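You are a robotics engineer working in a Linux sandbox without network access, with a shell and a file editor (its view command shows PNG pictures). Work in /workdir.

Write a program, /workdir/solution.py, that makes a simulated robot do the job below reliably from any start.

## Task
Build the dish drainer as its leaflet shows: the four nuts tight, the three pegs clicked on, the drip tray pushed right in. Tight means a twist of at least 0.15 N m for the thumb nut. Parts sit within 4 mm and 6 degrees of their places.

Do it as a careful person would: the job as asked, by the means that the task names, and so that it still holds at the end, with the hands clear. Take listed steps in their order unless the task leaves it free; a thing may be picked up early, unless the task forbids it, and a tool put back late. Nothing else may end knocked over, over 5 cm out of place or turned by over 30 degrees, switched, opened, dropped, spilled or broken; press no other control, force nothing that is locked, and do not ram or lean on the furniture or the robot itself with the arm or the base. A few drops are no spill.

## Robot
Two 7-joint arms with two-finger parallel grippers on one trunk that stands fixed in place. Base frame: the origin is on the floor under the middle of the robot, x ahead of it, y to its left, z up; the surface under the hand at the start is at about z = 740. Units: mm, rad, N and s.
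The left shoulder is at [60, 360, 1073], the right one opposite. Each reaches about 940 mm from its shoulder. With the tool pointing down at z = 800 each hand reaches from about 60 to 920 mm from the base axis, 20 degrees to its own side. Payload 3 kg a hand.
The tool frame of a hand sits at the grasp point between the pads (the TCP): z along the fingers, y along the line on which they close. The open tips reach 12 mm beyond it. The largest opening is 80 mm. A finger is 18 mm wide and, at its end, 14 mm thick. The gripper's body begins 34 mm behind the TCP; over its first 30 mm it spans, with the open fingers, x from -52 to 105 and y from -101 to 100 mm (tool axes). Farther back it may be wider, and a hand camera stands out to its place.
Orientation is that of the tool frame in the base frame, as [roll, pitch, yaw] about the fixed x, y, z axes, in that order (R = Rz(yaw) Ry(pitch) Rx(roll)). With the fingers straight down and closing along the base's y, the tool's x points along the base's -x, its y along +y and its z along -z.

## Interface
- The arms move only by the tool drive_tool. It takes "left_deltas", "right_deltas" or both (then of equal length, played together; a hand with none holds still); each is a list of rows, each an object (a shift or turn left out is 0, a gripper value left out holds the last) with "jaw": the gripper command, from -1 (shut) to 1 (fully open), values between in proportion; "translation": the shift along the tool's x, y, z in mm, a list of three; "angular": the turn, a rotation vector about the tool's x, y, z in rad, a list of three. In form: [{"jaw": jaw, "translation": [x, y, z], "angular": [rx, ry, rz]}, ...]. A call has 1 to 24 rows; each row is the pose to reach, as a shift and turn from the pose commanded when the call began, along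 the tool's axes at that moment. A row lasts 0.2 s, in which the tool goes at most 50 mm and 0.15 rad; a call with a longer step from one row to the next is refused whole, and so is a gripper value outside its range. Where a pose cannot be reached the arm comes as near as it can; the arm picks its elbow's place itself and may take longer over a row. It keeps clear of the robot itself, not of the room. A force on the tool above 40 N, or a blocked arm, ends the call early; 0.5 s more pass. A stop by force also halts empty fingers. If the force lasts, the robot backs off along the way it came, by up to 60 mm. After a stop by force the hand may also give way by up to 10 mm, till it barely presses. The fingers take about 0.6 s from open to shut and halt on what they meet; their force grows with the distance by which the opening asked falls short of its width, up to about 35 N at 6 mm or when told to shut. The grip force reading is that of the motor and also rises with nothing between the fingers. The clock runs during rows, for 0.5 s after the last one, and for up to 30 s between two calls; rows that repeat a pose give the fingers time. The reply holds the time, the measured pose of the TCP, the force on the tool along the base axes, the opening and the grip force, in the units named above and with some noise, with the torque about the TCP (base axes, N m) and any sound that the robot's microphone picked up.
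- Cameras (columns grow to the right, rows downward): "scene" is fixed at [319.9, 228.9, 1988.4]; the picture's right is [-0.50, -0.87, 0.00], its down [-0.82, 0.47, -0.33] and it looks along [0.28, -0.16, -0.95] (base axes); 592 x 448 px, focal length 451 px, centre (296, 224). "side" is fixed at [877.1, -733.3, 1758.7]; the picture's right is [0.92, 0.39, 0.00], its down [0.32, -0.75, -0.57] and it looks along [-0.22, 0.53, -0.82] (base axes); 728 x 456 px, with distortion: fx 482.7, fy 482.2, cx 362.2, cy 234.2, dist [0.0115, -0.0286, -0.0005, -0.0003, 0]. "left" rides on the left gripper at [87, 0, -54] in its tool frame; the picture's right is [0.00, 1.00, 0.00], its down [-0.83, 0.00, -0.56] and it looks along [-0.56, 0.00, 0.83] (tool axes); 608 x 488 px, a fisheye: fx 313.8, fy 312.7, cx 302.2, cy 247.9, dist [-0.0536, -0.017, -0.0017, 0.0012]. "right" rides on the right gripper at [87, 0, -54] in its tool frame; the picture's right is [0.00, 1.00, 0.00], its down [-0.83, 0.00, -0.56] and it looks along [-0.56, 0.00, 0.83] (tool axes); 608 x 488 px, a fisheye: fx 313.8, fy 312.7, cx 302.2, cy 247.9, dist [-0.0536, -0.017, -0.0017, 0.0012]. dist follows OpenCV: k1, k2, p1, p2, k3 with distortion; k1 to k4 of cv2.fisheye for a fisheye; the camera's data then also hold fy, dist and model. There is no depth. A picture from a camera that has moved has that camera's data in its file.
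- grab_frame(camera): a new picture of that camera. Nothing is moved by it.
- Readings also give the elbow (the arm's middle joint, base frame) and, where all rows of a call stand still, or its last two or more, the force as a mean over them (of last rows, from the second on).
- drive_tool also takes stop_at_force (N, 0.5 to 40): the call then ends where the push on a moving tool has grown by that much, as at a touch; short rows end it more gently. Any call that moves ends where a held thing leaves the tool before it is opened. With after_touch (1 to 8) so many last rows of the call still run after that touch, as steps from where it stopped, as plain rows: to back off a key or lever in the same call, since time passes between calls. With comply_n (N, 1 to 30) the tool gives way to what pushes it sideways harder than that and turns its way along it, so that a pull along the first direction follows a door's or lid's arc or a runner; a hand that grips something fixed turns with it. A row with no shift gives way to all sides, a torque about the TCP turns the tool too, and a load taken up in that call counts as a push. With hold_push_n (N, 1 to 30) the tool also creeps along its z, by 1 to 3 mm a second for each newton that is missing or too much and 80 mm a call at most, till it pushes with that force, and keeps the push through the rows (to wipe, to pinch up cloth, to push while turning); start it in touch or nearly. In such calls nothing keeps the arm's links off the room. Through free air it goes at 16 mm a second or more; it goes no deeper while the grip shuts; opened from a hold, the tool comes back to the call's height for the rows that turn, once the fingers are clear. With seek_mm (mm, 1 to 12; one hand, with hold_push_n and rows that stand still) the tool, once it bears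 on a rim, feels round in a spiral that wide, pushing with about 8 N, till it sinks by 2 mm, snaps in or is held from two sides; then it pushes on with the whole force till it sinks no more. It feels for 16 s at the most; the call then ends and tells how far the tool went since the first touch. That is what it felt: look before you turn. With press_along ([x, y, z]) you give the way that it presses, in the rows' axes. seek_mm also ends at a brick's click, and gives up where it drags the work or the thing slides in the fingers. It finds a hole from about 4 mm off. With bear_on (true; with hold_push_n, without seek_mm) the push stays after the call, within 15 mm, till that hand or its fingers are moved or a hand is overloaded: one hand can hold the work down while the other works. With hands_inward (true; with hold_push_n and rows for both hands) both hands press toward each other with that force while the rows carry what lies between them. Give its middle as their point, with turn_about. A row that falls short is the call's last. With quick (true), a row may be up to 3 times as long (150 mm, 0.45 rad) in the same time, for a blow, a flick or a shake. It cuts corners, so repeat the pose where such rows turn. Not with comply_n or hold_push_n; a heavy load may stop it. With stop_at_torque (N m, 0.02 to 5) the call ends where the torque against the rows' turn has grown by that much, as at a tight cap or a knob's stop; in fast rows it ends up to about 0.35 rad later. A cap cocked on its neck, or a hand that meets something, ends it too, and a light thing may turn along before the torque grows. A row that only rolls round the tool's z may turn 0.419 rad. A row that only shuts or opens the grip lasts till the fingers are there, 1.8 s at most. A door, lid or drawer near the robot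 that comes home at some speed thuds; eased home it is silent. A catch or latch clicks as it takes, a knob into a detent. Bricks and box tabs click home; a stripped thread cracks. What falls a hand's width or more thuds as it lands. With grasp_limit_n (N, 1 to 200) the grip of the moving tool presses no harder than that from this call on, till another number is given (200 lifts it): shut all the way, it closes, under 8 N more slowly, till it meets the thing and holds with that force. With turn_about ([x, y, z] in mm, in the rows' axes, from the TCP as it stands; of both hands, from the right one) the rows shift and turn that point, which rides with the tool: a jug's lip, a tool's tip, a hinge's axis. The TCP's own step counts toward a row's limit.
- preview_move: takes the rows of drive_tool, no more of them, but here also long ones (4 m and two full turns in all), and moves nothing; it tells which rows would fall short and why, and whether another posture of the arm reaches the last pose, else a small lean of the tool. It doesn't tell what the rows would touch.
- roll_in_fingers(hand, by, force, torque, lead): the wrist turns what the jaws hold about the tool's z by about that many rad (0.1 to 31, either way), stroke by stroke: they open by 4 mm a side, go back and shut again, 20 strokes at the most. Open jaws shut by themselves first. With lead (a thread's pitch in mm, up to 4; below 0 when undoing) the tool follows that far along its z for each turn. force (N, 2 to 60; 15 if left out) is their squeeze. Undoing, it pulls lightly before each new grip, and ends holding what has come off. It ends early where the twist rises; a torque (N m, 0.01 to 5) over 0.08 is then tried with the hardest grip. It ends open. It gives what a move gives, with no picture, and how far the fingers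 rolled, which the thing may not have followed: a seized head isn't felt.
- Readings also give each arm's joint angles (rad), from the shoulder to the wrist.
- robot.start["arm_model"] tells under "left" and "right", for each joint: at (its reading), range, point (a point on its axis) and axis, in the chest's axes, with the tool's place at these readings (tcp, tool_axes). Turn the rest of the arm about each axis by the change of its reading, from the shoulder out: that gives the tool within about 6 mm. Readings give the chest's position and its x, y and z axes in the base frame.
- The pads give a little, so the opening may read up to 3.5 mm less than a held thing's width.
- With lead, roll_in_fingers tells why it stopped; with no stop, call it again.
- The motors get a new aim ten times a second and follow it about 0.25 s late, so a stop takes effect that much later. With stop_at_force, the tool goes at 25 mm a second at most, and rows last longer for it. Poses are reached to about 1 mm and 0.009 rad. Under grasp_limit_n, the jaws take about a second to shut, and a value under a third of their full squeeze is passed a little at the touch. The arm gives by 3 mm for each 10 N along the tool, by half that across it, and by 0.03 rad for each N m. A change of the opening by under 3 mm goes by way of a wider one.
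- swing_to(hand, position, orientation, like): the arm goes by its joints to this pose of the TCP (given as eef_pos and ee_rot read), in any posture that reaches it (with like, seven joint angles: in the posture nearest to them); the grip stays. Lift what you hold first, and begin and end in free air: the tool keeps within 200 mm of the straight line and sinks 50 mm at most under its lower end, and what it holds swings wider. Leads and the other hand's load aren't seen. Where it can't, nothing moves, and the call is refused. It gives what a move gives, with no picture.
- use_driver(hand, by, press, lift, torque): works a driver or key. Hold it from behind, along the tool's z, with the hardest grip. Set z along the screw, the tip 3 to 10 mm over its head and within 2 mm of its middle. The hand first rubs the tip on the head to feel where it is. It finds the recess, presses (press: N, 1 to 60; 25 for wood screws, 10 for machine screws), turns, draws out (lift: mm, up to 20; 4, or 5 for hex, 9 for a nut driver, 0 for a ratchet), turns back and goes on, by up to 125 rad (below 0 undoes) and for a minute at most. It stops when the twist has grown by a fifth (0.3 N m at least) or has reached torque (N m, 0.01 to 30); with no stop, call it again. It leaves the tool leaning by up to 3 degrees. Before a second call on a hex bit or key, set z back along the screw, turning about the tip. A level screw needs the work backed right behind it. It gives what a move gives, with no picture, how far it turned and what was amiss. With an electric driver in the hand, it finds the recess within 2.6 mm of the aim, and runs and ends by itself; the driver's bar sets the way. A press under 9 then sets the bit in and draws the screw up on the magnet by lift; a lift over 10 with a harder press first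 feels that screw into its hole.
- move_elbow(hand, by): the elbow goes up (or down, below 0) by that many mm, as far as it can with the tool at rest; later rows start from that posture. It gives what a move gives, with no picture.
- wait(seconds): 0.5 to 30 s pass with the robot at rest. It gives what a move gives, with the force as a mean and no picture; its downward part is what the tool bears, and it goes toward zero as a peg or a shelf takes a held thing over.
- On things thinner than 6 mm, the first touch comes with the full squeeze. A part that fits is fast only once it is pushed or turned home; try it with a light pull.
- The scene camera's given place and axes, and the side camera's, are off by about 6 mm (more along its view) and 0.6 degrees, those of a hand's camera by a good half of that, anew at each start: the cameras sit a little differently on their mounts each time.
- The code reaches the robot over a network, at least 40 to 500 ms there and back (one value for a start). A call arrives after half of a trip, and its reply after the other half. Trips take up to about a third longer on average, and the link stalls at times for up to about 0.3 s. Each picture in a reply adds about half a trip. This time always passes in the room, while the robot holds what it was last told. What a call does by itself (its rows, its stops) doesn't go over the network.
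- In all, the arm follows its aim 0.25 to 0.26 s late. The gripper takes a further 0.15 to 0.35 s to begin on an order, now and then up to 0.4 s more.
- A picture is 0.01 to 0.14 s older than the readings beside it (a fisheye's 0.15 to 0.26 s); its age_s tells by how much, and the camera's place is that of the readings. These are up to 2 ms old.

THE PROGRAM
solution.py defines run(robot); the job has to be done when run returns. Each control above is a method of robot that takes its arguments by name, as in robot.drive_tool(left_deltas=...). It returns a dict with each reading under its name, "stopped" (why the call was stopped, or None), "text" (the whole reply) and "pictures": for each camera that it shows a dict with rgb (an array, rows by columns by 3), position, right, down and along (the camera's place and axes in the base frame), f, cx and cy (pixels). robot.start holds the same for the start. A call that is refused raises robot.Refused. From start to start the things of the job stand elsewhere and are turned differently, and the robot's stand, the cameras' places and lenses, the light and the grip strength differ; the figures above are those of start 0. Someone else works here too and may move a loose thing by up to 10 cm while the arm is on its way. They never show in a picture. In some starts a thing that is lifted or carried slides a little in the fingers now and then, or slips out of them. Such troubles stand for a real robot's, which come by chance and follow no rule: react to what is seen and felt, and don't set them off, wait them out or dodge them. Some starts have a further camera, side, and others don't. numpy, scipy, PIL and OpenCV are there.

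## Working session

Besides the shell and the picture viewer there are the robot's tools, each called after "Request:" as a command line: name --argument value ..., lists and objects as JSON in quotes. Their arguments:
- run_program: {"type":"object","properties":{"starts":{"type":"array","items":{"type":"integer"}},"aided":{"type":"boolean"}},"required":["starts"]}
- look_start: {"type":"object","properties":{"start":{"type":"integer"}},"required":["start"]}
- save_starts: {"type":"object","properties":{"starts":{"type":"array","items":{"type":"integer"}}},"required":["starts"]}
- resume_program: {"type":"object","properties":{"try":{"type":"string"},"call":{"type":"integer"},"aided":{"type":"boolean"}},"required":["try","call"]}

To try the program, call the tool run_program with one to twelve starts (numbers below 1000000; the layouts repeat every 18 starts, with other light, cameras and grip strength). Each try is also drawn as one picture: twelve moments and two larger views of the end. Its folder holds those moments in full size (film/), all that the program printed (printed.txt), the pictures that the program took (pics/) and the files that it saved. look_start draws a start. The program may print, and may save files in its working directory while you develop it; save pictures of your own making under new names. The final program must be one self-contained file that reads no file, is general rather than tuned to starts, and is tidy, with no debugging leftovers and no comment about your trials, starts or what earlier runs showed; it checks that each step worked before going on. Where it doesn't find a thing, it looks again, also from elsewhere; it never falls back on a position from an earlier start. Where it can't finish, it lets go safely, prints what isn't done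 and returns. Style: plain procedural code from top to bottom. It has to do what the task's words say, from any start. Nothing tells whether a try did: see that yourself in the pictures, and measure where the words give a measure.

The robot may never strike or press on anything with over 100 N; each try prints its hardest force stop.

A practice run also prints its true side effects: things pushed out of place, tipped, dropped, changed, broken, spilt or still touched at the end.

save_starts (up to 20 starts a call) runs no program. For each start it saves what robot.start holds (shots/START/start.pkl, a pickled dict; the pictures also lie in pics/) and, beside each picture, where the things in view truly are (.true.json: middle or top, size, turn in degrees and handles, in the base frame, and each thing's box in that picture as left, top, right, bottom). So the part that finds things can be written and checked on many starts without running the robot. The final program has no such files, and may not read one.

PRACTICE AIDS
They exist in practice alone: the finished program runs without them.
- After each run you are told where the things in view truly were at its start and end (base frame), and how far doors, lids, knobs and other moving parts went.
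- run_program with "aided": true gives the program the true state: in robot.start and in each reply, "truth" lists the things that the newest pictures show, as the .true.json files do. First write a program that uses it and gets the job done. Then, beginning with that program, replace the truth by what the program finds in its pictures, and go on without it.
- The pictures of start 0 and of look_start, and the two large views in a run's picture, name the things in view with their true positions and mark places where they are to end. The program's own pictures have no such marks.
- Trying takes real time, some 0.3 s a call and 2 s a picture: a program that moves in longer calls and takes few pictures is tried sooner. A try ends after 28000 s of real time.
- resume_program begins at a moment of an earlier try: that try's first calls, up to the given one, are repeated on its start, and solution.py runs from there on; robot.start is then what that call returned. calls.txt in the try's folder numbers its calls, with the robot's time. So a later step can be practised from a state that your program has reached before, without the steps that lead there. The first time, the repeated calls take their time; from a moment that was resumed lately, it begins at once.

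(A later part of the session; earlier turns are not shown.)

Request:
run_program --starts '[2000,2001,2002,2003,2004,2005,2006,2007,2008,2009,2010,2011]' --aided true

```text
start 2000: the program ran to its end; ended at 2237 s after 641 calls; force stops 0; side effects: none; picture: runs/034_start2000/film.png
truly, at the start (base frame, mm): drainer frame middle [686.0, -27.0, 776.0], turned 18.0 degrees; drainer drip tray middle [613.0, 280.0, 760.0], turned 4.0 degrees; square post middle [839.0, -295.0, 831.0], turned -90.0 degrees; square post middle [839.0, -385.0, 831.0], turned -90.0 degrees; square post middle [919.0, -295.0, 831.0], turned -90.0 degrees; square post middle [919.0, -385.0, 831.0], turned -90.0 degrees; upper basket middle [858.0, 381.0, 774.0], turned -87.0 degrees; drainer cutlery cup middle [937.0, -462.0, 798.0], turned 73.0 degrees; thumb nut middle [607.0, -213.0, 749.0], turned -100.0 degrees; thumb nut middle [486.0, -351.0, 749.0], turned -83.0 degrees; thumb nut middle [568.0, -376.0, 757.0], turned -104.0 degrees; thumb nut middle [528.0, -447.0, 757.0], turned 28.0 degrees; glass peg middle [688.0, -271.0, 779.0], turned -52.0 degrees; glass peg middle [658.0, -342.0, 779.0], turned -132.0 degrees; glass peg middle [688.0, -436.0, 779.0], turned 171.0 degrees; parts board middle [739.0, -365.0, 759.0], turned -90.0 degrees
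truly, at the end (base frame, mm): drainer frame middle [669.0, -70.0, 776.0], turned -91.0 degrees; drainer drip tray middle [654.0, -42.0, 752.0], turned -90.0 degrees; square post middle [723.0, -190.0, 812.0], turned -91.0 degrees; square post middle [753.0, -183.0, 854.0], turned -90.0 degrees; square post middle [919.0, -295.0, 831.0], turned -90.0 degrees; square post middle [919.0, -385.0, 831.0], turned -90.0 degrees; upper basket middle [858.0, 381.0, 774.0], turned -87.0 degrees; drainer cutlery cup middle [668.0, -216.0, 807.0], turned 90.0 degrees; thumb nut middle [624.0, -420.0, 757.0], turned -159.0 degrees; thumb nut middle [486.0, -351.0, 749.0], turned -83.0 degrees; thumb nut middle [568.0, -376.0, 757.0], turned -104.0 degrees; thumb nut middle [528.0, -447.0, 757.0], turned 28.0 degrees; glass peg middle [528.0, -292.0, 779.0], turned -8.0 degrees; glass peg middle [658.0, -342.0, 779.0], turned -132.0 degrees; glass peg middle [688.0, -436.0, 779.0], turned 171.0 degrees
Setback: the post slipped out of the fingers.
Setback: a post is nowhere to be seen.
Setback: a post is nowhere to be seen.
Setback: the fingers did not get the post.
Setback: a post is nowhere to be seen.
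Setback: a post is nowhere to be seen.
Giving up: the same step has gone wrong again and again.
Not done: 3 x post, 1 x basket, 4 x nut, 3 x peg.

start 2001: the program ran to its end; ended at 1214 s after 531 calls; force stops 0; side effects: none; picture: runs/034_start2001/film.png
truly, at the start (base frame, mm): drainer frame middle [578.0, -35.0, 776.0], turned 26.0 degrees; drainer drip tray middle [454.0, 377.0, 760.0], turned -85.0 degrees; square post middle [689.0, -295.0, 831.0], turned -90.0 degrees; square post middle [689.0, -385.0, 831.0], turned -90.0 degrees; square post middle [769.0, -295.0, 831.0], turned -90.0 degrees; square post middle [769.0, -385.0, 831.0], turned -90.0 degrees; upper basket middle [694.0, 397.0, 774.0], turned -85.0 degrees; drainer cutlery cup middle [669.0, -464.0, 798.0], turned -3.0 degrees; thumb nut middle [377.0, -276.0, 757.0], turned 175.0 degrees; thumb nut middle [389.0, -329.0, 757.0], turned -32.0 degrees; thumb nut middle [317.0, -305.0, 749.0], turned -75.0 degrees; thumb nut middle [393.0, -398.0, 757.0], turned 98.0 degrees; glass peg middle [504.0, -253.0, 779.0], turned -75.0 degrees; glass peg middle [489.0, -360.0, 779.0], turned -90.0 degrees; glass peg middle [513.0, -422.0, 779.0], turned -117.0 degrees
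truly, at the end (base frame, mm): drainer frame middle [600.0, -42.0, 776.0], turned -81.0 degrees; drainer drip tray middle [581.0, -17.0, 752.0], turned -81.0 degrees; square post middle [703.0, -138.0, 853.0], turned 9.0 degrees; square post middle [535.0, -166.0, 853.0], turned -81.0 degrees; square post middle [730.0, 9.0, 746.0], turned -164.0 degrees; square post middle [657.0, 139.0, 853.0], turned -170.0 degrees; upper basket middle [694.0, 397.0, 774.0], turned -85.0 degrees; drainer cutlery cup middle [624.0, -186.0, 807.0], turned -82.0 degrees; thumb nut middle [377.0, -276.0, 757.0], turned 175.0 degrees; thumb nut middle [389.0, -329.0, 757.0], turned -32.0 degrees; thumb nut middle [317.0, -305.0, 749.0], turned -75.0 degrees; thumb nut middle [393.0, -398.0, 757.0], turned 98.0 degrees; glass peg middle [448.0, -155.0, 771.0], turned -105.0 degrees; glass peg middle [489.0, -360.0, 779.0], turned -90.0 degrees; glass peg middle [513.0, -422.0, 779.0], turned -117.0 degrees
Setback: the post slipped out of the fingers.
Setback: the post slipped out of the fingers.
Setback: the post is out of reach.
Setback: the post is out of reach.
Setback: the post is out of reach.
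Setback: the post is out of reach.
Setback: the post is out of reach.
Giving up: the same step has gone wrong again and again.
Not done: 1 x post, 1 x basket, 4 x nut, 3 x peg.

start 2002: the program ran to its end; ended at 1505 s after 653 calls; force stops 0; side effects: none; picture: runs/034_start2002/film.png
truly, at the start (base frame, mm): drainer frame middle [600.0, -6.0, 776.0], turned -29.0 degrees; drainer drip tray middle [411.0, 355.0, 760.0], turned 79.0 degrees; square post middle [689.0, -295.0, 831.0], turned -90.0 degrees; square post middle [689.0, -385.0, 831.0], turned -90.0 degrees; square post middle [769.0, -295.0, 831.0], turned -90.0 degrees; square post middle [769.0, -385.0, 831.0], turned -90.0 degrees; upper basket middle [690.0, 375.0, 774.0], turned -92.0 degrees; drainer cutlery cup middle [889.0, -438.0, 790.0], turned 136.0 degrees; thumb nut middle [344.0, -201.0, 749.0], turned 85.0 degrees; thumb nut middle [353.0, -311.0, 755.0], turned 36.0 degrees; thumb nut middle [374.0, -539.0, 749.0], turned -11.0 degrees; thumb nut middle [428.0, -490.0, 757.0], turned -101.0 degrees; glass peg middle [545.0, -293.0, 779.0], turned 3.0 degrees; glass peg middle [489.0, -360.0, 779.0], turned -90.0 degrees; glass peg middle [460.0, -401.0, 779.0], turned 155.0 degrees; parts board middle [589.0, -365.0, 759.0], turned -90.0 degrees
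truly, at the end (base frame, mm): drainer frame middle [569.0, -44.0, 776.0], turned -90.0 degrees; drainer drip tray middle [554.0, -17.0, 752.0], turned -90.0 degrees; square post middle [483.0, -156.0, 853.0], turned 0.0 degrees; square post middle [654.0, -156.0, 853.0], turned 0.0 degrees; square post middle [484.0, 125.0, 853.0], turned -91.0 degrees; square post middle [669.0, -194.0, 751.0], turned 90.0 degrees; upper basket middle [690.0, 375.0, 774.0], turned -92.0 degrees; drainer cutlery cup middle [567.0, -189.0, 807.0], turned 90.0 degrees; thumb nut middle [344.0, -201.0, 749.0], turned 85.0 degrees; thumb nut middle [353.0, -311.0, 755.0], turned 36.0 degrees; thumb nut middle [374.0, -539.0, 749.0], turned -11.0 degrees; thumb nut middle [428.0, -490.0, 757.0], turned -101.0 degrees; glass peg middle [607.0, -427.0, 779.0], turned 3.0 degrees; glass peg middle [489.0, -360.0, 779.0], turned -90.0 degrees; glass peg middle [460.0, -401.0, 779.0], turned 155.0 degrees
Setback: the post slipped out of the fingers.
Setback: the post slipped out of the fingers.
Setback: the post is out of reach.
Setback: the post is out of reach.
Setback: the post is out of reach.
Setback: the post is out of reach.
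Setback: the post is out of reach.
Giving up: the same step has gone wrong again and again.
Not done: 1 x post, 1 x basket, 4 x nut, 3 x peg.

start 2003: the program ran to its end; ended at 1846 s after 747 calls; force stops 0; side effects: none; picture: runs/034_start2003/film.png
truly, at the start (base frame, mm): drainer frame middle [730.0, -44.0, 776.0], turned 19.0 degrees; drainer drip tray middle [389.0, 383.0, 760.0], turned 68.0 degrees; square post middle [627.0, -309.0, 831.0], turned -91.0 degrees; square post middle [625.0, -399.0, 831.0], turned -91.0 degrees; square post middle [707.0, -311.0, 831.0], turned -91.0 degrees; square post middle [705.0, -401.0, 831.0], turned -91.0 degrees; upper basket middle [645.0, 355.0, 774.0], turned -93.0 degrees; drainer cutlery cup middle [846.0, -327.0, 790.0], turned 127.0 degrees; thumb nut middle [357.0, -127.0, 749.0], turned -100.0 degrees; thumb nut middle [304.0, -345.0, 757.0], turned 88.0 degrees; thumb nut middle [286.0, -390.0, 754.0], turned 158.0 degrees; thumb nut middle [375.0, -469.0, 757.0], turned -47.0 degrees; glass peg middle [459.0, -323.0, 779.0], turned -74.0 degrees; glass peg middle [462.0, -385.0, 779.0], turned 104.0 degrees; glass peg middle [466.0, -462.0, 779.0], turned -171.0 degrees; parts board middle [525.0, -377.0, 759.0], turned -91.0 degrees
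truly, at the end (base frame, mm): drainer frame middle [569.0, -71.0, 776.0], turned -90.0 degrees; drainer drip tray middle [554.0, -42.0, 752.0], turned -90.0 degrees; square post middle [484.0, -182.0, 853.0], turned -90.0 degrees; square post middle [654.0, -183.0, 853.0], turned 0.0 degrees; square post middle [654.0, 97.0, 853.0], turned 87.0 degrees; square post middle [484.0, 98.0, 853.0], turned 180.0 degrees; upper basket middle [561.0, -42.0, 916.0], turned -90.0 degrees; drainer cutlery cup middle [568.0, -216.0, 807.0], turned 89.0 degrees; thumb nut middle [540.0, -420.0, 757.0], turned -175.0 degrees; thumb nut middle [654.0, 97.0, 935.0], turned 23.0 degrees; thumb nut middle [286.0, -390.0, 754.0], turned 158.0 degrees; thumb nut middle [375.0, -469.0, 757.0], turned -47.0 degrees; glass peg middle [544.0, -293.0, 758.0], turned -104.0 degrees; glass peg middle [464.0, 34.0, 956.0], turned -106.0 degrees; glass peg middle [466.0, -462.0, 779.0], turned -171.0 degrees
Setback: the post slipped out of the fingers.
Setback: a post is nowhere to be seen.
Setback: the post slipped out of the fingers.
Setback: the nut slipped out of the fingers.
A nut is tight at 0.24 N m.
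Setback: the peg slipped out of the fingers.
Not done: 3 x nut, 2 x peg.

start 2004: the program ran to its end; ended at 2214 s after 627 calls; force stops 0; side effects: none; picture: runs/034_start2004/film.png
truly, at the start (base frame, mm): drainer frame middle [538.0, 65.0, 776.0], turned 27.0 degrees; drainer drip tray middle [414.0, 433.0, 760.0], turned -173.0 degrees; square post middle [689.0, -245.0, 831.0], turned -90.0 degrees; square post middle [689.0, -335.0, 831.0], turned -90.0 degrees; square post middle [769.0, -245.0, 831.0], turned -90.0 degrees; square post middle [769.0, -335.0, 831.0], turned -90.0 degrees; upper basket middle [690.0, 434.0, 774.0], turned -95.0 degrees; drainer cutlery cup middle [682.0, -427.0, 798.0], turned -66.0 degrees; thumb nut middle [361.0, -151.0, 749.0], turned -107.0 degrees; thumb nut middle [409.0, -290.0, 757.0], turned -90.0 degrees; thumb nut middle [340.0, -313.0, 749.0], turned -62.0 degrees; thumb nut middle [368.0, -405.0, 757.0], turned -124.0 degrees; glass peg middle [509.0, -144.0, 771.0], turned -83.0 degrees; glass peg middle [475.0, -280.0, 779.0], turned -100.0 degrees; glass peg middle [482.0, -400.0, 779.0], turned -12.0 degrees; parts board middle [570.0, 444.0, 744.0], turned -95.0 degrees
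truly, at the end (base frame, mm): drainer frame middle [566.0, -14.0, 776.0], turned -99.0 degrees; drainer drip tray middle [555.0, 16.0, 752.0], turned -99.0 degrees; square post middle [689.0, -245.0, 831.0], turned -90.0 degrees; square post middle [600.0, -190.0, 789.0], turned -98.0 degrees; square post middle [769.0, -245.0, 831.0], turned -90.0 degrees; square post middle [769.0, -335.0, 831.0], turned -90.0 degrees; upper basket middle [690.0, 434.0, 774.0], turned -95.0 degrees; drainer cutlery cup middle [543.0, -158.0, 807.0], turned 81.0 degrees; thumb nut middle [361.0, -151.0, 749.0], turned -107.0 degrees; thumb nut middle [409.0, -290.0, 757.0], turned -90.0 degrees; thumb nut middle [340.0, -313.0, 749.0], turned -62.0 degrees; thumb nut middle [368.0, -405.0, 757.0], turned -124.0 degrees; glass peg middle [507.0, -339.0, 779.0], turned -83.0 degrees; glass peg middle [475.0, -280.0, 779.0], turned -100.0 degrees; glass peg middle [482.0, -400.0, 779.0], turned -12.0 degrees
Setback: the post slipped out of the fingers.
Setback: a post is nowhere to be seen.
Setback: a post is nowhere to be seen.
Setback: a post is nowhere to be seen.
Setback: a post is nowhere to be seen.
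Setback: a post is nowhere to be seen.
Giving up: the same step has gone wrong again and again.
Not done: 4 x post, 1 x basket, 4 x nut, 3 x peg.

start 2005: the program ran to its end; ended at 2672 s after 1012 calls; force stops 0; side effects: drainer upper was dropped, not set down; drainer post1 was dropped, not set down; picture: runs/034_start2005/film.png
truly, at the start (base frame, mm): drainer frame middle [480.0, 21.0, 776.0], turned 172.0 degrees; drainer drip tray middle [398.0, 505.0, 760.0], turned -15.0 degrees; square post middle [639.0, -195.0, 831.0], turned -90.0 degrees; square post middle [639.0, -285.0, 831.0], turned -90.0 degrees; square post middle [719.0, -195.0, 831.0], turned -90.0 degrees; square post middle [719.0, -285.0, 831.0], turned -90.0 degrees; upper basket middle [662.0, 467.0, 774.0], turned -90.0 degrees; drainer cutlery cup middle [851.0, -31.0, 790.0], turned -1.0 degrees; thumb nut middle [299.0, -148.0, 754.0], turned 168.0 degrees; thumb nut middle [284.0, -253.0, 749.0], turned -36.0 degrees; thumb nut middle [289.0, -314.0, 749.0], turned -136.0 degrees; thumb nut middle [295.0, -427.0, 749.0], turned -7.0 degrees; glass peg middle [473.0, -202.0, 779.0], turned -88.0 degrees; glass peg middle [471.0, -260.0, 779.0], turned -94.0 degrees; glass peg middle [375.0, -354.0, 779.0], turned -117.0 degrees; parts board middle [539.0, -265.0, 759.0], turned -90.0 degrees
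truly, at the end (base frame, mm): drainer frame middle [571.0, 41.0, 776.0], turned -90.0 degrees; drainer drip tray middle [556.0, 70.0, 752.0], turned -90.0 degrees; square post middle [487.0, -71.0, 853.0], turned -90.0 degrees; square post middle [657.0, -71.0, 853.0], turned 1.0 degrees; square post middle [486.0, 209.0, 853.0], turned -180.0 degrees; square post middle [656.0, 209.0, 853.0], turned -92.0 degrees; upper basket middle [563.0, 70.0, 916.0], turned -90.0 degrees; drainer cutlery cup middle [570.0, -103.0, 807.0], turned -90.0 degrees; thumb nut middle [656.0, 209.0, 935.0], turned -74.0 degrees; thumb nut middle [427.0, 68.0, 750.0], turned 17.0 degrees; thumb nut middle [289.0, -314.0, 749.0], turned -136.0 degrees; thumb nut middle [295.0, -427.0, 749.0], turned -7.0 degrees; glass peg middle [497.0, -350.0, 779.0], turned -58.0 degrees; glass peg middle [392.0, -195.0, 779.0], turned -64.0 degrees; glass peg middle [465.0, -5.0, 957.0], turned -80.0 degrees
Setback: the post slipped out of the fingers.
Setback: the post slipped out of the fingers.
Setback: the post slipped out of the fingers.
Setback: the post is out of reach.
Setback: the post is out of reach.
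Setback: the post is out of reach.
Setback: the basket slipped out of the fingers.
Setback: the nut slipped out of the fingers.
Setback: there is no free way for the right hand.
Setback: the nut is no longer where it was seen.
Setback: there is no free way for the left hand.
A nut is tight at 0.24 N m.
Setback: the peg slipped out of the fingers.
Not done: 3 x nut, 2 x peg.

start 2006: the program ran to its end; ended at 2107 s after 667 calls; force stops 0; side effects: none; picture: runs/034_start2006/film.png
truly, at the start (base frame, mm): drainer frame middle [690.0, 51.0, 776.0], turned -5.0 degrees; drainer drip tray middle [479.0, 441.0, 760.0], turned -97.0 degrees; square post middle [739.0, -295.0, 831.0], turned -90.0 degrees; square post middle [739.0, -385.0, 831.0], turned -90.0 degrees; square post middle [819.0, -295.0, 831.0], turned -90.0 degrees; square post middle [819.0, -385.0, 831.0], turned -90.0 degrees; upper basket middle [759.0, 365.0, 774.0], turned -90.0 degrees; drainer cutlery cup middle [792.0, -131.0, 790.0], turned 55.0 degrees; thumb nut middle [393.0, -202.0, 749.0], turned -26.0 degrees; thumb nut middle [392.0, -361.0, 749.0], turned 139.0 degrees; thumb nut middle [449.0, -400.0, 757.0], turned -57.0 degrees; thumb nut middle [430.0, -542.0, 749.0], turned -6.0 degrees; glass peg middle [515.0, -296.0, 779.0], turned 167.0 degrees; glass peg middle [524.0, -340.0, 779.0], turned 140.0 degrees; glass peg middle [508.0, -408.0, 779.0], turned -27.0 degrees; parts board middle [639.0, 365.0, 744.0], turned -90.0 degrees
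truly, at the end (base frame, mm): drainer frame middle [573.0, -27.0, 776.0], turned -90.0 degrees; drainer drip tray middle [558.0, 0.0, 752.0], turned -90.0 degrees; square post middle [487.0, -139.0, 853.0], turned -90.0 degrees; square post middle [658.0, -139.0, 853.0], turned 0.0 degrees; square post middle [819.0, -295.0, 831.0], turned -90.0 degrees; square post middle [653.0, -200.0, 788.0], turned 103.0 degrees; upper basket middle [759.0, 365.0, 774.0], turned -90.0 degrees; drainer cutlery cup middle [572.0, -173.0, 807.0], turned 91.0 degrees; thumb nut middle [393.0, -202.0, 749.0], turned -26.0 degrees; thumb nut middle [392.0, -361.0, 749.0], turned 139.0 degrees; thumb nut middle [449.0, -400.0, 757.0], turned -57.0 degrees; thumb nut middle [430.0, -542.0, 749.0], turned -6.0 degrees; glass peg middle [515.0, -296.0, 779.0], turned 167.0 degrees; glass peg middle [524.0, -340.0, 779.0], turned 140.0 degrees; glass peg middle [508.0, -408.0, 779.0], turned -27.0 degrees
Setback: the post slipped out of the fingers.
Setback: a post is nowhere to be seen.
Setback: a post is nowhere to be seen.
Setback: a post is nowhere to be seen.
Setback: a post is nowhere to be seen.
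Setback: a post is nowhere to be seen.
Giving up: the same step has gone wrong again and again.
Not done: 2 x post, 1 x basket, 4 x nut, 3 x peg.

start 2007: the program ran to its end; ended at 2141 s after 664 calls; force stops 0; side effects: none; picture: runs/034_start2007/film.png
truly, at the start (base frame, mm): drainer frame middle [634.0, 22.0, 776.0], turned 179.0 degrees; drainer drip tray middle [356.0, 390.0, 760.0], turned -81.0 degrees; square post middle [643.0, -259.0, 831.0], turned -88.0 degrees; square post middle [646.0, -349.0, 831.0], turned -88.0 degrees; square post middle [723.0, -257.0, 831.0], turned -88.0 degrees; square post middle [726.0, -347.0, 831.0], turned -88.0 degrees; upper basket middle [655.0, 460.0, 774.0], turned -84.0 degrees; drainer cutlery cup middle [496.0, -204.0, 798.0], turned 27.0 degrees; thumb nut middle [312.0, -116.0, 749.0], turned -11.0 degrees; thumb nut middle [282.0, -205.0, 749.0], turned 88.0 degrees; thumb nut middle [307.0, -352.0, 754.0], turned 102.0 degrees; thumb nut middle [340.0, -421.0, 757.0], turned -54.0 degrees; glass peg middle [423.0, -133.0, 771.0], turned -80.0 degrees; glass peg middle [413.0, -325.0, 779.0], turned -175.0 degrees; glass peg middle [417.0, -403.0, 779.0], turned 25.0 degrees; parts board middle [545.0, -332.0, 759.0], turned -88.0 degrees
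truly, at the end (base frame, mm): drainer frame middle [615.0, 14.0, 776.0], turned -99.0 degrees; drainer drip tray middle [605.0, 45.0, 752.0], turned -99.0 degrees; square post middle [513.0, -83.0, 854.0], turned -99.0 degrees; square post middle [681.0, -110.0, 853.0], turned -9.0 degrees; square post middle [723.0, -303.0, 841.0], turned -88.0 degrees; square post middle [726.0, -351.0, 832.0], turned -88.0 degrees; upper basket middle [655.0, 460.0, 774.0], turned -84.0 degrees; drainer cutlery cup middle [592.0, -128.0, 807.0], turned 80.0 degrees; thumb nut middle [312.0, -116.0, 749.0], turned -11.0 degrees; thumb nut middle [282.0, -205.0, 749.0], turned 88.0 degrees; thumb nut middle [307.0, -352.0, 754.0], turned 102.0 degrees; thumb nut middle [340.0, -421.0, 757.0], turned -54.0 degrees; glass peg middle [423.0, -133.0, 771.0], turned -80.0 degrees; glass peg middle [413.0, -325.0, 779.0], turned -175.0 degrees; glass peg middle [417.0, -403.0, 779.0], turned 25.0 degrees
Setback: the post slipped out of the fingers.
Setback: a post is nowhere to be seen.
Setback: a post is nowhere to be seen.
Setback: a post is nowhere to be seen.
Setback: a post is nowhere to be seen.
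Setback: a post is nowhere to be seen.
Giving up: the same step has gone wrong again and again.
Not done: 2 x post, 1 x basket, 4 x nut, 3 x peg.

start 2008: the program ran to its end; ended at 1868 s after 679 calls; force stops 1, the hardest at 40 N; side effects: none; picture: runs/034_start2008/film.png
truly, at the start (base frame, mm): drainer frame middle [736.0, 56.0, 776.0], turned 2.0 degrees; drainer drip tray middle [415.0, 489.0, 760.0], turned -88.0 degrees; square post middle [639.0, -195.0, 831.0], turned -90.0 degrees; square post middle [639.0, -285.0, 831.0], turned -90.0 degrees; square post middle [719.0, -195.0, 831.0], turned -90.0 degrees; square post middle [719.0, -285.0, 831.0], turned -90.0 degrees; upper basket middle [655.0, 499.0, 774.0], turned -88.0 degrees; drainer cutlery cup middle [517.0, -305.0, 798.0], turned 10.0 degrees; thumb nut middle [415.0, -83.0, 749.0], turned -102.0 degrees; thumb nut middle [294.0, -202.0, 753.0], turned -90.0 degrees; thumb nut middle [389.0, -253.0, 757.0], turned 106.0 degrees; thumb nut middle [332.0, -385.0, 757.0], turned -86.0 degrees; glass peg middle [447.0, -78.0, 750.0], turned -80.0 degrees; glass peg middle [456.0, -205.0, 779.0], turned -134.0 degrees; glass peg middle [422.0, -336.0, 779.0], turned -66.0 degrees; parts board middle [539.0, -265.0, 759.0], turned -90.0 degrees
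truly, at the end (base frame, mm): drainer frame middle [571.0, 22.0, 776.0], turned -90.0 degrees; drainer drip tray middle [556.0, 49.0, 752.0], turned -90.0 degrees; square post middle [486.0, -90.0, 853.0], turned 0.0 degrees; square post middle [656.0, -90.0, 853.0], turned 0.0 degrees; square post middle [487.0, 191.0, 853.0], turned 180.0 degrees; square post middle [554.0, -180.0, 754.0], turned -117.0 degrees; upper basket middle [655.0, 499.0, 774.0], turned -88.0 degrees; drainer cutlery cup middle [571.0, -124.0, 807.0], turned 90.0 degrees; thumb nut middle [374.0, -174.0, 757.0], turned -72.0 degrees; thumb nut middle [294.0, -202.0, 753.0], turned -90.0 degrees; thumb nut middle [389.0, -253.0, 757.0], turned 106.0 degrees; thumb nut middle [332.0, -385.0, 757.0], turned -86.0 degrees; glass peg middle [341.0, -311.0, 757.0], turned 44.0 degrees; glass peg middle [514.0, -354.0, 779.0], turned -104.0 degrees; glass peg middle [422.0, -336.0, 779.0], turned -66.0 degrees
Setback: the left hand did not get to its place.
Setback: the left hand did not get to its place.
Setback: the left hand did not get to its place.
Setback: the post slipped out of the fingers.
Setback: the post slipped out of the fingers.
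Setback: the post is out of reach.
Setback: the post is out of reach.
Setback: the post is out of reach.
Setback: the post is out of reach.
Setback: the post is out of reach.
Giving up: the same step has gone wrong again and again.
Not done: 1 x post, 1 x basket, 4 x nut, 3 x peg.

start 2009: the program ran to its end; ended at 1791 s after 786 calls; force stops 0; side effects: drainer post2 was dropped, not set down; drainer post0 was dropped, not set down; drainer upper was dropped, not set down; picture: runs/034_start2009/film.png
truly, at the start (base frame, mm): drainer frame middle [685.0, -100.0, 776.0], turned -10.0 degrees; drainer drip tray middle [448.0, 346.0, 760.0], turned -94.0 degrees; square post middle [689.0, -345.0, 831.0], turned -90.0 degrees; square post middle [689.0, -435.0, 831.0], turned -90.0 degrees; square post middle [769.0, -345.0, 831.0], turned -90.0 degrees; square post middle [769.0, -435.0, 831.0], turned -90.0 degrees; upper basket middle [689.0, 330.0, 774.0], turned -94.0 degrees; drainer cutlery cup middle [795.0, -521.0, 798.0], turned 66.0 degrees; thumb nut middle [414.0, -199.0, 749.0], turned 144.0 degrees; thumb nut middle [337.0, -350.0, 749.0], turned -175.0 degrees; thumb nut middle [383.0, -443.0, 757.0], turned -169.0 degrees; thumb nut middle [391.0, -583.0, 749.0], turned -179.0 degrees; glass peg middle [416.0, -368.0, 779.0], turned -54.0 degrees; glass peg middle [510.0, -393.0, 779.0], turned 50.0 degrees; glass peg middle [416.0, -497.0, 779.0], turned 123.0 degrees; parts board middle [589.0, -415.0, 759.0], turned -90.0 degrees
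truly, at the end (base frame, mm): drainer frame middle [568.0, -111.0, 776.0], turned -90.0 degrees; drainer drip tray middle [553.0, -84.0, 752.0], turned -90.0 degrees; square post middle [653.0, -223.0, 853.0], turned -3.0 degrees; square post middle [483.0, -223.0, 853.0], turned 0.0 degrees; square post middle [482.0, 57.0, 853.0], turned 90.0 degrees; square post middle [652.0, 58.0, 853.0], turned 0.0 degrees; upper basket middle [560.0, -84.0, 916.0], turned -90.0 degrees; drainer cutlery cup middle [568.0, -258.0, 807.0], turned -89.0 degrees; thumb nut middle [516.0, -476.0, 757.0], turned 129.0 degrees; thumb nut middle [653.0, -223.0, 935.0], turned -85.0 degrees; thumb nut middle [383.0, -443.0, 757.0], turned -169.0 degrees; thumb nut middle [391.0, -583.0, 749.0], turned -179.0 degrees; glass peg middle [463.0, -9.0, 956.0], turned -70.0 degrees; glass peg middle [510.0, -393.0, 779.0], turned 50.0 degrees; glass peg middle [416.0, -497.0, 779.0], turned 123.0 degrees
Setback: the post slipped out of the fingers.
Setback: the post slipped out of the fingers.
Setback: the post is no longer where it was seen.
Setback: the basket slipped out of the fingers.
Setback: the nut slipped out of the fingers.
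A nut is tight at 0.28 N m.
Setback: the peg slipped out of the fingers.
Not done: 3 x nut, 2 x peg.

start 2010: the program did not end by itself; ended at 884 s after 332 calls; force stops 0; side effects: none; picture: runs/034_start2010/film.png
truly, at the start (base frame, mm): drainer frame middle [502.0, -79.0, 776.0], turned -22.0 degrees; drainer drip tray middle [383.0, 348.0, 760.0], turned -92.0 degrees; square post middle [641.0, -340.0, 831.0], turned -90.0 degrees; square post middle [640.0, -430.0, 831.0], turned -90.0 degrees; square post middle [721.0, -340.0, 831.0], turned -90.0 degrees; square post middle [720.0, -430.0, 831.0], turned -90.0 degrees; upper basket middle [624.0, 340.0, 774.0], turned -92.0 degrees; drainer cutlery cup middle [523.0, -349.0, 798.0], turned 154.0 degrees; thumb nut middle [337.0, -292.0, 757.0], turned -147.0 degrees; thumb nut middle [322.0, -405.0, 757.0], turned -170.0 degrees; thumb nut middle [391.0, -450.0, 757.0], turned -177.0 degrees; thumb nut middle [448.0, -595.0, 749.0], turned -39.0 degrees; glass peg middle [425.0, -354.0, 779.0], turned -164.0 degrees; glass peg middle [445.0, -432.0, 779.0], turned 44.0 degrees; glass peg middle [507.0, -461.0, 779.0], turned -176.0 degrees; parts board middle [540.0, -409.0, 759.0], turned -90.0 degrees
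truly, at the end (base frame, mm): drainer frame middle [570.0, -71.0, 776.0], turned -90.0 degrees; drainer drip tray middle [555.0, -43.0, 752.0], turned -90.0 degrees; square post middle [708.0, -214.0, 750.0], turned 175.0 degrees; square post middle [485.0, -183.0, 853.0], turned 0.0 degrees; square post middle [721.0, -340.0, 831.0], turned -90.0 degrees; square post middle [720.0, -430.0, 831.0], turned -90.0 degrees; upper basket middle [624.0, 340.0, 774.0], turned -92.0 degrees; drainer cutlery cup middle [573.0, -216.0, 807.0], turned -91.0 degrees; thumb nut middle [337.0, -292.0, 757.0], turned -147.0 degrees; thumb nut middle [322.0, -405.0, 757.0], turned -170.0 degrees; thumb nut middle [391.0, -450.0, 757.0], turned -177.0 degrees; thumb nut middle [448.0, -595.0, 749.0], turned -39.0 degrees; glass peg middle [425.0, -354.0, 779.0], turned -164.0 degrees; glass peg middle [445.0, -432.0, 779.0], turned 44.0 degrees; glass peg middle [507.0, -461.0, 779.0], turned -176.0 degrees; dish drainer leaflet middle [873.0, 273.0, 873.0], turned -94.0 degrees
Setback: the post slipped out of the fingers.
Setback: the post slipped out of the fingers.

start 2011: the program ran to its end; ended at 1684 s after 695 calls; force stops 0; side effects: none; picture: runs/034_start2011/film.png
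truly, at the start (base frame, mm): drainer frame middle [616.0, 94.0, 776.0], turned 7.0 degrees; drainer drip tray middle [369.0, 443.0, 760.0], turned -91.0 degrees; square post middle [639.0, -195.0, 831.0], turned -90.0 degrees; square post middle [639.0, -285.0, 831.0], turned -90.0 degrees; square post middle [719.0, -195.0, 831.0], turned -90.0 degrees; square post middle [719.0, -285.0, 831.0], turned -90.0 degrees; upper basket middle [623.0, 538.0, 774.0], turned -78.0 degrees; drainer cutlery cup middle [715.0, -87.0, 790.0], turned 178.0 degrees; thumb nut middle [381.0, -193.0, 757.0], turned 147.0 degrees; thumb nut middle [330.0, -244.0, 757.0], turned -92.0 degrees; thumb nut middle [271.0, -261.0, 749.0], turned 114.0 degrees; thumb nut middle [326.0, -441.0, 749.0], turned 154.0 degrees; glass peg middle [468.0, -112.0, 771.0], turned 145.0 degrees; glass peg middle [412.0, -243.0, 779.0], turned -131.0 degrees; glass peg middle [419.0, -333.0, 779.0], turned -15.0 degrees; parts board middle [539.0, -265.0, 759.0], turned -90.0 degrees
truly, at the end (base frame, mm): drainer frame middle [543.0, 28.0, 776.0], turned -90.0 degrees; drainer drip tray middle [528.0, 57.0, 752.0], turned -90.0 degrees; square post middle [457.0, -84.0, 853.0], turned 0.0 degrees; square post middle [628.0, -84.0, 853.0], turned -2.0 degrees; square post middle [458.0, 196.0, 853.0], turned 0.0 degrees; square post middle [629.0, 196.0, 853.0], turned -90.0 degrees; upper basket middle [535.0, 56.0, 916.0], turned -90.0 degrees; drainer cutlery cup middle [542.0, -118.0, 807.0], turned 90.0 degrees; thumb nut middle [381.0, -193.0, 757.0], turned 147.0 degrees; thumb nut middle [330.0, -244.0, 757.0], turned -92.0 degrees; thumb nut middle [628.0, -84.0, 935.0], turned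 143.0 degrees; thumb nut middle [326.0, -441.0, 749.0], turned 154.0 degrees; glass peg middle [504.0, -336.0, 779.0], turned 161.0 degrees; glass peg middle [438.0, -18.0, 956.0], turned -155.0 degrees; glass peg middle [419.0, -333.0, 779.0], turned -15.0 degrees
Setback: the post slipped out of the fingers.
Setback: the post slipped out of the fingers.
Setback: the nut slipped out of the fingers.
A nut is tight at 0.23 N m.
Setback: the peg slipped out of the fingers.
Not done: 3 x nut, 2 x peg.
```

```bash
cd /workdir && tail -12 runs/034_start2010/dev.log | cut -c1-200; tail -5 runs/034_start2010/calls.log | cut -c1-250; cat runs/034_start2010/printed.txt | tail; tail -3 runs/034_start2010/calls.txt | cut -c1-300; echo; grep -n -B6 -A6 "did not get to its place" runs/034_start2008/dev.log | cut -c1-330 | head -60
```

```text
 574.6 #244  drainer [ 0.  -0.3  0. ] y0.0 t[0. 0.] 2
 574.6 #244  on seat post [ 0.1 -0.5 -0. ] y-179.6 t[0. 0.] ERR [0.6 0.7 1. ] y1 tilt 0
 574.6 #244  == fit_part post
 586.2 #249  located post [ 641.2 -339.6  748.5] y-0.3 t[-0.   0.1] 0.87 ERR [0.2 0.5 1. ] y-0 tilt 0
 596.3 #253  closed right post cost 0.1 pitch 0 w 11.3 path 1
 600.2 #255  regard [-0.1  0.6 -0. ] r[ 0.3 -0.1  0. ] 0.96 ERR [1.  0.4 0.7] y-0 tilt 0
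 603.2 #256  ! drive_tool  ['heard: thud'] [ 648.4 -301.4 1029.9] [ 0.1  0.1 -0.4]
 603.2 #256  TEST DROP ('post', 1) [ 648.9 -302.6  890.3] y22.4 t[-0.4  0.7]
 605.1 #257  TEXT "time_s: 605.1\nleft_eef_pos: [432.0, 419.7, 1330.5]\nleft_ee_rot: [3.141, 0.0, 3.14]\nleft_wrist_force: [-1.0, 0.8, -0.5]\nleft_mean force: [0.01, 0.07, 0.1]\nleft_moment: [0.0, -0.
 605.1 #257  PRINT Setback: the post slipped out of the fingers.
 605.1 #257  RECOVER
 605.1 #257  FIND AGAIN post
 849.2 #324 drive travel<views<search<find_again drive_tool l 13 [-33.  -61.5   9.2] {}  [ 452.2  132.5 1036.6] F [-0.3 -0.5  0. ] M [0.0, 0.0, 0.01] w 79.8 q [ 0.55 -0.12 -0.01  2.27 -0.04  1.2  -3.28] e [  94.  338. 1396.]
 854.0 #326 drive travel<views<search<find_again drive_tool l 15 [-195.6 -238.3   41.6] {}  [ 452.7  443.  1035.3] F [-0.2  0.9  0. ] M [0.0, -0.03, 0.02] w 79.8 q [ 0.2  -0.32 -0.42  2.45 -0.03  1.17 -2.63] e [  37.  399. 1397.]
 875.9 #328 drive travel<views<search<find_again drive_tool l 9 [ 57.7 161.7  18. ] {}  [ 597.   352.9 1006.6] F [-0.1 -0.3 -0.5] M [-0.02, 0.0, 0.02] w 79.8 q [ 0.25  0.08 -0.24  2.13 -0.01  1.   -1.42] e [ 165.  355. 1380.]
 878.4 #329 drive travel<views<search<find_again drive_tool l 8 [-137.    78.    13.6] {}  [689.1 226.6 983.5] F [0.  0.2 0.2] M [0.0, 0.01, -0.03] w 79.8 q [ 0.39  0.38 -0.2   1.8   0.09  0.98 -0.54] e [ 243.  301. 1340.]
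 883.1 #331 drive travel<views<search<find_again drive_tool l 15 [ -91.5 -109.1    0. ] {}  [689.9  84.4 983.2] F [0.6 0.6 0.1] M [0.04, 0.02, 0.02] w 79.8 q [ 0.71  0.53 -0.36  1.58  0.21  1.07  0.99] e [ 254.  232. 1306.]
Setback: the post slipped out of the fingers.
Setback: the post slipped out of the fingers.
330 878.8 s grab_frame
331 883.1 s drive_tool
332 883.6 s grab_frame

20- 278.4 #101    closed left peg cost 6.9 pitch 90 w 20.7 path 14
21- 281.5 #103    regard [-0.1 -0.4 -0.1] r[ 0.  -0.1 -0.1] 0.87 ERR [ 0.6 -0.8 -0.3] y-7 tilt 98
22- 293.8 #107    lowered [-0.2 -0.6 -0.2] y-0.1 t[0.2 0.1] [ 0.4 -0.9  0.5] True
23- 313.0 #116  located frame [707.7  54.7 740.2] y1.9 t[-0.  0.] 0.97 ERR [ 0.2 -0.3  0.2] y-0 tilt 0
24- 326.8 #121  closed left frame cost 0.3 pitch 12 w 4.1 path 0
25- 332.7 #123  regard [-0.5 -2.3  2. ] r[-21.1   0.1   0. ] 0.96 ERR [ 0.3 -0.6  0.6] y-0 tilt 21
26: 349.1 #127  PRINT Setback: the left hand did not get to its place.
27- 349.1 #127  RECOVER
28: 355.4 #129  PRINT Setback: the left hand did not get to its place.
29- 355.4 #129  RECOVER
30: 362.4 #132  PRINT Setback: the left hand did not get to its place.
31- 362.4 #132  RECOVER
32- 363.7 #133    ! drive_tool stopped in row 2 (left hand): the force on the tool passed its limit at 40 N (the readings are from after the stop); the commanded pose is now the measured one [] [714.7 138.5 914.7] [ 0.2 -0.2 -8.1]
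33- 369.6 #136  site [570.   56.  740.2] y-90.0 t[0. 0.] []
34- 408.4 #141  FIND AGAIN frame
35- 430.3 #150  found frame ['[700.2 230.8 744.3] y1.6 t[ 1.4 -0.5]']
36- 430.3 #150  again frame [700.2 230.8 744.3] y1.6 t[ 1.4 -0.5] ERR [ 0.5 -0.7  0.5] y-0 tilt 1
```

```bash
cd /workdir && grep -n " #12[1-9] \| #13[0-9] \| #140 " runs/034_start2008/calls.log | cut -c1-300; dmesg 2>/dev/null | tail -5; cat /sys/fs/cgroup/memory.events /sys/fs/cgroup/memory.max /sys/fs/cgroup/memory.peak 2>/dev/null; sed -n '1,75p' src/c_see.py
```

```text
92: 326.8 #121 drive grip<close_on<take<place_frame drive_tool l 3 [ 0. -0.  0.] {'grasp_limit_n': 200}  [713.7 137.7 792. ] F [0.02 0.76 0.05] M [0.4, 0.04, -0.04] w 4.1 q [ 0.39  0.8  -0.1   1.65  0.43  0.67  0.03] e [ 327.  259. 1235.]
93: 332.7 #122 drive move<take<place_frame drive_tool l 14 [   0.2  -24.3 -112.4] {'stop_at_force': 20}  [713.5 136.8 907.3] F [-0.2 -0.3 -9.1] M [0.63, 0.02, 0.0] w 11.6 q [ 0.4   0.59 -0.13  1.68  0.37  0.84  0.09] e [ 287.  274. 1289.]
94: 340.9 #124 drive travel<put_down<place_frame drive_tool l 11 [ 62.3 -15.8 -98.8] {}  [ 651.4  140.4 1006.8] F [-0.3 -1.  -8.9] M [0.11, -0.06, 0.0] w 25.8 q [ 0.44  0.31 -0.14  1.82  0.26  1.03 -0.22] e [ 221.  294. 1347.]
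95: 344.6 #125 drive travel<put_down<place_frame drive_tool l 11 [  7.7 -53.9  10. ] {}  [ 623.6   93.3 1006.9] F [ 0.  -0.8 -9.2] M [0.03, -0.1, -0.03] w 25.8 q [ 0.43  0.36 -0.02  1.72  0.14  1.2  -0.87] e [ 229.  283. 1341.]
96: 347.7 #126 drive travel<put_down<place_frame drive_tool l 11 [-52.6  29.2  95.6] {}  [654.7  47.  918.1] F [3.1 0.2 8.3] M [0.0, -0.27, 0.02] w 23.9 q [ 0.43  0.64  0.04  1.52  0.07  1.16 -1.14] e [ 291.  249. 1275.]
97: 349.1 #127 travel put_down<place_frame<<module><_run_code wait l 0 [] {'seconds': 0.5}  [654.4  47.  918.1] F [2.3  0.18 8.17] M [0.0, -0.3, -0.04] w 23.9 q [ 0.43  0.64  0.04  1.52  0.07  1.16 -1.14] e [ 291.  249. 1275.]
98: 353.9 #128 drive travel<put_down<recover drive_tool l 16 [ 81.7 -42.3 -83.3] {}  [627.5 128.9 998.6] F [-0.2 -0.7 -8.7] M [0.09, -0.04, 0.0] w 24.0 q [ 0.4   0.3  -0.05  1.85  0.2   1.07 -0.48] e [ 220.  295. 1349.]
99: 355.4 #129 travel put_down<recover<<module> wait l 0 [] {'seconds': 0.5}  [627.5 128.8 998.5] F [-0.13 -0.02 -9.19] M [0.06, -0.07, -0.02] w 24.0 q [ 0.4   0.3  -0.06  1.85  0.2   1.07 -0.48] e [ 220.  298. 1350.]
100: 358.2 #130 drive travel<put_down<recover drive_tool l 9 [-45.5  44.  -17.2] {}  [ 692.3  134.8 1006.8] F [-0.4 -0.1 -9.4] M [0.18, -0.05, 0.01] w 24.0 q [ 0.44  0.42 -0.17  1.67  0.3   1.04 -0.02] e [ 247.  286. 1328.]
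101: 361.0 #131 drive travel<put_down<recover drive_tool l 9 [-19.9  25.3  97.1] {}  [714.5 138.2 916.2] F [-3.9  2.8  6.3] M [0.21, -0.04, -0.08] w 23.2 q [ 0.42  0.58 -0.16  1.68  0.38  0.86  0.07] e [ 283.  275. 1293.]
102: 362.4 #132 travel put_down<recover<<module> wait l 0 [] {'seconds': 0.5}  [714.6 138.2 916.2] F [-3.64  2.41  6.38] M [0.27, 0.01, -0.11] w 23.0 q [ 0.42  0.58 -0.16  1.68  0.38  0.86  0.07] e [ 283.  275. 1293.]
103: 363.7 #133 drive travel<put_down<recover drive_tool l 2 [1.3 0.7 8.6] {} STOP stopped in row 2 (left hand): the force on the tool passed its limit at 40 N (the readings [714.7 138.5 914.7] F [ 0.2 -0.2 -8.1] M [0.22, -0.02, 0.04] w 21.9 q [ 0.43  0.58 -0.16  1.68  0.37  0.85  0.08] e [ 286.  27
104: 365.5 #134 drive move<put_down<recover drive_tool l 24 [  2.2  24.  122.7] {'stop_at_force': 15} STOP stopped in row 4 (left hand): the force on the tool changed by as much as was asked; the c [715.3 137.7 914.4] F [ 0.5  0.2 -8.9] M [0.19, 0.0, 0.05] w 21.7 q [ 0.42  0.58 -0.16  1.68  0.37  0.
105: 367.3 #135 drive grip<release<put_down<recover drive_tool l 3 [ 0. -0. -0.] {}  [715.3 137.6 914.4] F [-0.13  0.34 -1.43] M [0.01, 0.02, 0.05] w 27.8 q [ 0.42  0.58 -0.15  1.68  0.38  0.85  0.08] e [ 283.  272. 1290.]
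106: 369.6 #136 drive move<release<put_down<recover drive_tool l 7 [  0.  -0. -50.] {}  [715.  148.8 959.3] F [-0.3  0.  -8.7] M [0.18, -0.03, -0.03] w 27.5 q [ 0.42  0.51 -0.17  1.67  0.34  0.93  0.09] e [ 274.  281. 1308.]
107: 402.2 #137 drive travel<views<locate<take<place_frame drive_tool l 8 [ 70.3 -66.2  26.8] {}  [646.   76.2 949.9] F [-0.4 -0.3  0.7] M [0.07, 0.06, -0.01] w 79.4 q [ 0.58  0.44 -0.15  1.79  0.09  0.91  0.05] e [ 239.  257. 1326.]
108: 403.6 #138 travel views<locate<take<place_frame wait l 0 [] {'seconds': 0.5}  [646.   76.3 949.7] F [ 0.13 -0.24 -0.01] M [0.0, 0.02, -0.02] w 79.4 q [ 0.58  0.44 -0.15  1.79  0.09  0.91  0.05] e [ 239.  257. 1326.]
109: 408.4 #140 drive travel<views<locate<take<place_frame drive_tool l 15 [-54.4  64.8   3.7] {}  [719.3 118.1 945.2] F [-0.7 -0.3 -0.3] M [-0.02, 0.02, -0.03] w 79.4 q [ 0.29  0.6   0.07  1.53 -0.05  1.01 -1.36] e [ 293.  283. 1287.]

# ---------------------------------------------------------------- cameras

def eye(pic):
    """Where the camera is, and its axes as rows, with the correction found for its mount."""
    fix = S['mount'][pic['hand']]
    return pic['position'] + fix[:3] @ pic['axes'], cv2.Rodrigues(-fix[3:])[0] @ pic['axes']


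def lens(pic, q):
    """The pixels of points given in the camera's axes."""
    r = np.hypot(q[..., 0], q[..., 1]) + 1e-9
    theta = np.minimum(np.arctan2(r, q[..., 2]), 1.45)
    scale = theta * np.polyval([*pic['dist'][::-1], 1], theta * theta) / r
    return np.stack([q[..., 0] * scale * pic['f'] + pic['cx'], q[..., 1] * scale * pic['fy'] + pic['cy']], -1)


def project(pic, points):
    centre, axes = eye(pic)
    return lens(pic, (points - centre) @ axes.T)


def sample(image, pixels):
    flat = np.asarray(pixels, np.float32).reshape(-1, 2)
    grid = np.vstack([flat, np.zeros((1000 - len(flat) % 1000, 2), np.float32)]).reshape(-1, 1000, 2)
    values = cv2.remap(image, grid, None, cv2.INTER_LINEAR)
    return values.reshape(-1, *image.shape[2:])[:len(flat)].reshape(pixels.shape[:-1] + image.shape[2:])


def outline(pic, pieces, T, gap=3.0):
    """Points along the silhouette of each piece (in the part's axes), their pixels and outward
    normals, the piece that each belongs to, and the mask of all pieces."""
    own = np.vstack(pieces)
    rays = apply(T, own) - eye(pic)[0]
    rays /= np.linalg.norm(rays, axis=1)[:, None]
    starts = np.cumsum([0] + [len(piece) for piece in pieces])
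    ahead = np.add.reduceat(rays, starts[:-1])
    ahead /= np.linalg.norm(ahead, axis=1)[:, None]
    across = np.cross(ahead, [0.6, 0.8, 0.001])
    across /= np.linalg.norm(across, axis=1)[:, None]
    owner = np.repeat(np.arange(len(pieces)), np.diff(starts))
    depth = np.maximum((rays * ahead[owner]).sum(1), 0.02)
    flat = np.stack([(rays * axis[owner]).sum(1) / depth for axis in (across, np.cross(ahead, across))], 1)
    flat = (flat * 1000).astype(np.float32)
    hulls = [cv2.convexHull(flat[a:b], returnPoints=False)[:, 0] + a for a, b in zip(starts, starts[1:])]
    first = np.concatenate(hulls)
    second = np.concatenate([np.append(hull[1:], hull[0]) for hull in hulls])
    length = np.linalg.norm(rays[first] - rays[second], axis=1) * pic['f']
    count = np.maximum(1, np.round(length / gap)).astype(int)
    edge = np.repeat(np.arange(len(first)), count)
    nth = np.arange(len(edge)) - np.repeat(np.cumsum(count) - count, count)
    step = ((own[second] - own[first]) / count[:, None])[edge]
    points = own[first[edge]] + (nth[:, None] + 0.5) * step
    pixels, corners = project(pic, apply(T, points)), project(pic, apply(T, points - step / 2))
    along = (pixels - corners) / (np.linalg.norm(pixels - corners, axis=1)[:, None] + 1e-12)
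    piece = owner[first[edge]]
    mask = np.zeros(pic['rgb'].shape[:2], np.uint8)
    for polygon in np.split(np.round(corners * 16).astype(np.int32), np.flatnonzero(np.diff(piece)) + 1):
        cv2.fillPoly(mask, [polygon], 255, cv2.LINE_8, 4)
    return {'point': points, 'pixel': pixels, 'normal': np.stack([along[:, 1], -along[:, 0]], 1),
            'piece': piece, 'step': step, 'weight': (length / count / gap)[edge]}, mask


def finger_pieces(width):
    pieces = []
    for s in (-1, 1):
        y = width / 2
        pieces += [block(-9, 9, s * y, s * (y + 15), -7, 12.5),
                   np.vstack([block(-9, 9, s * (y + 8), s * (y + 15), -7, -6),
                              block(-11, 11, s * (y + 12), s * (y + 27), -36, -21)])]
    return pieces


def camera_pose(pic):
    u, _, vt = np.linalg.svd(np.array([pic['right'], pic['down'], pic['along']], float))
```

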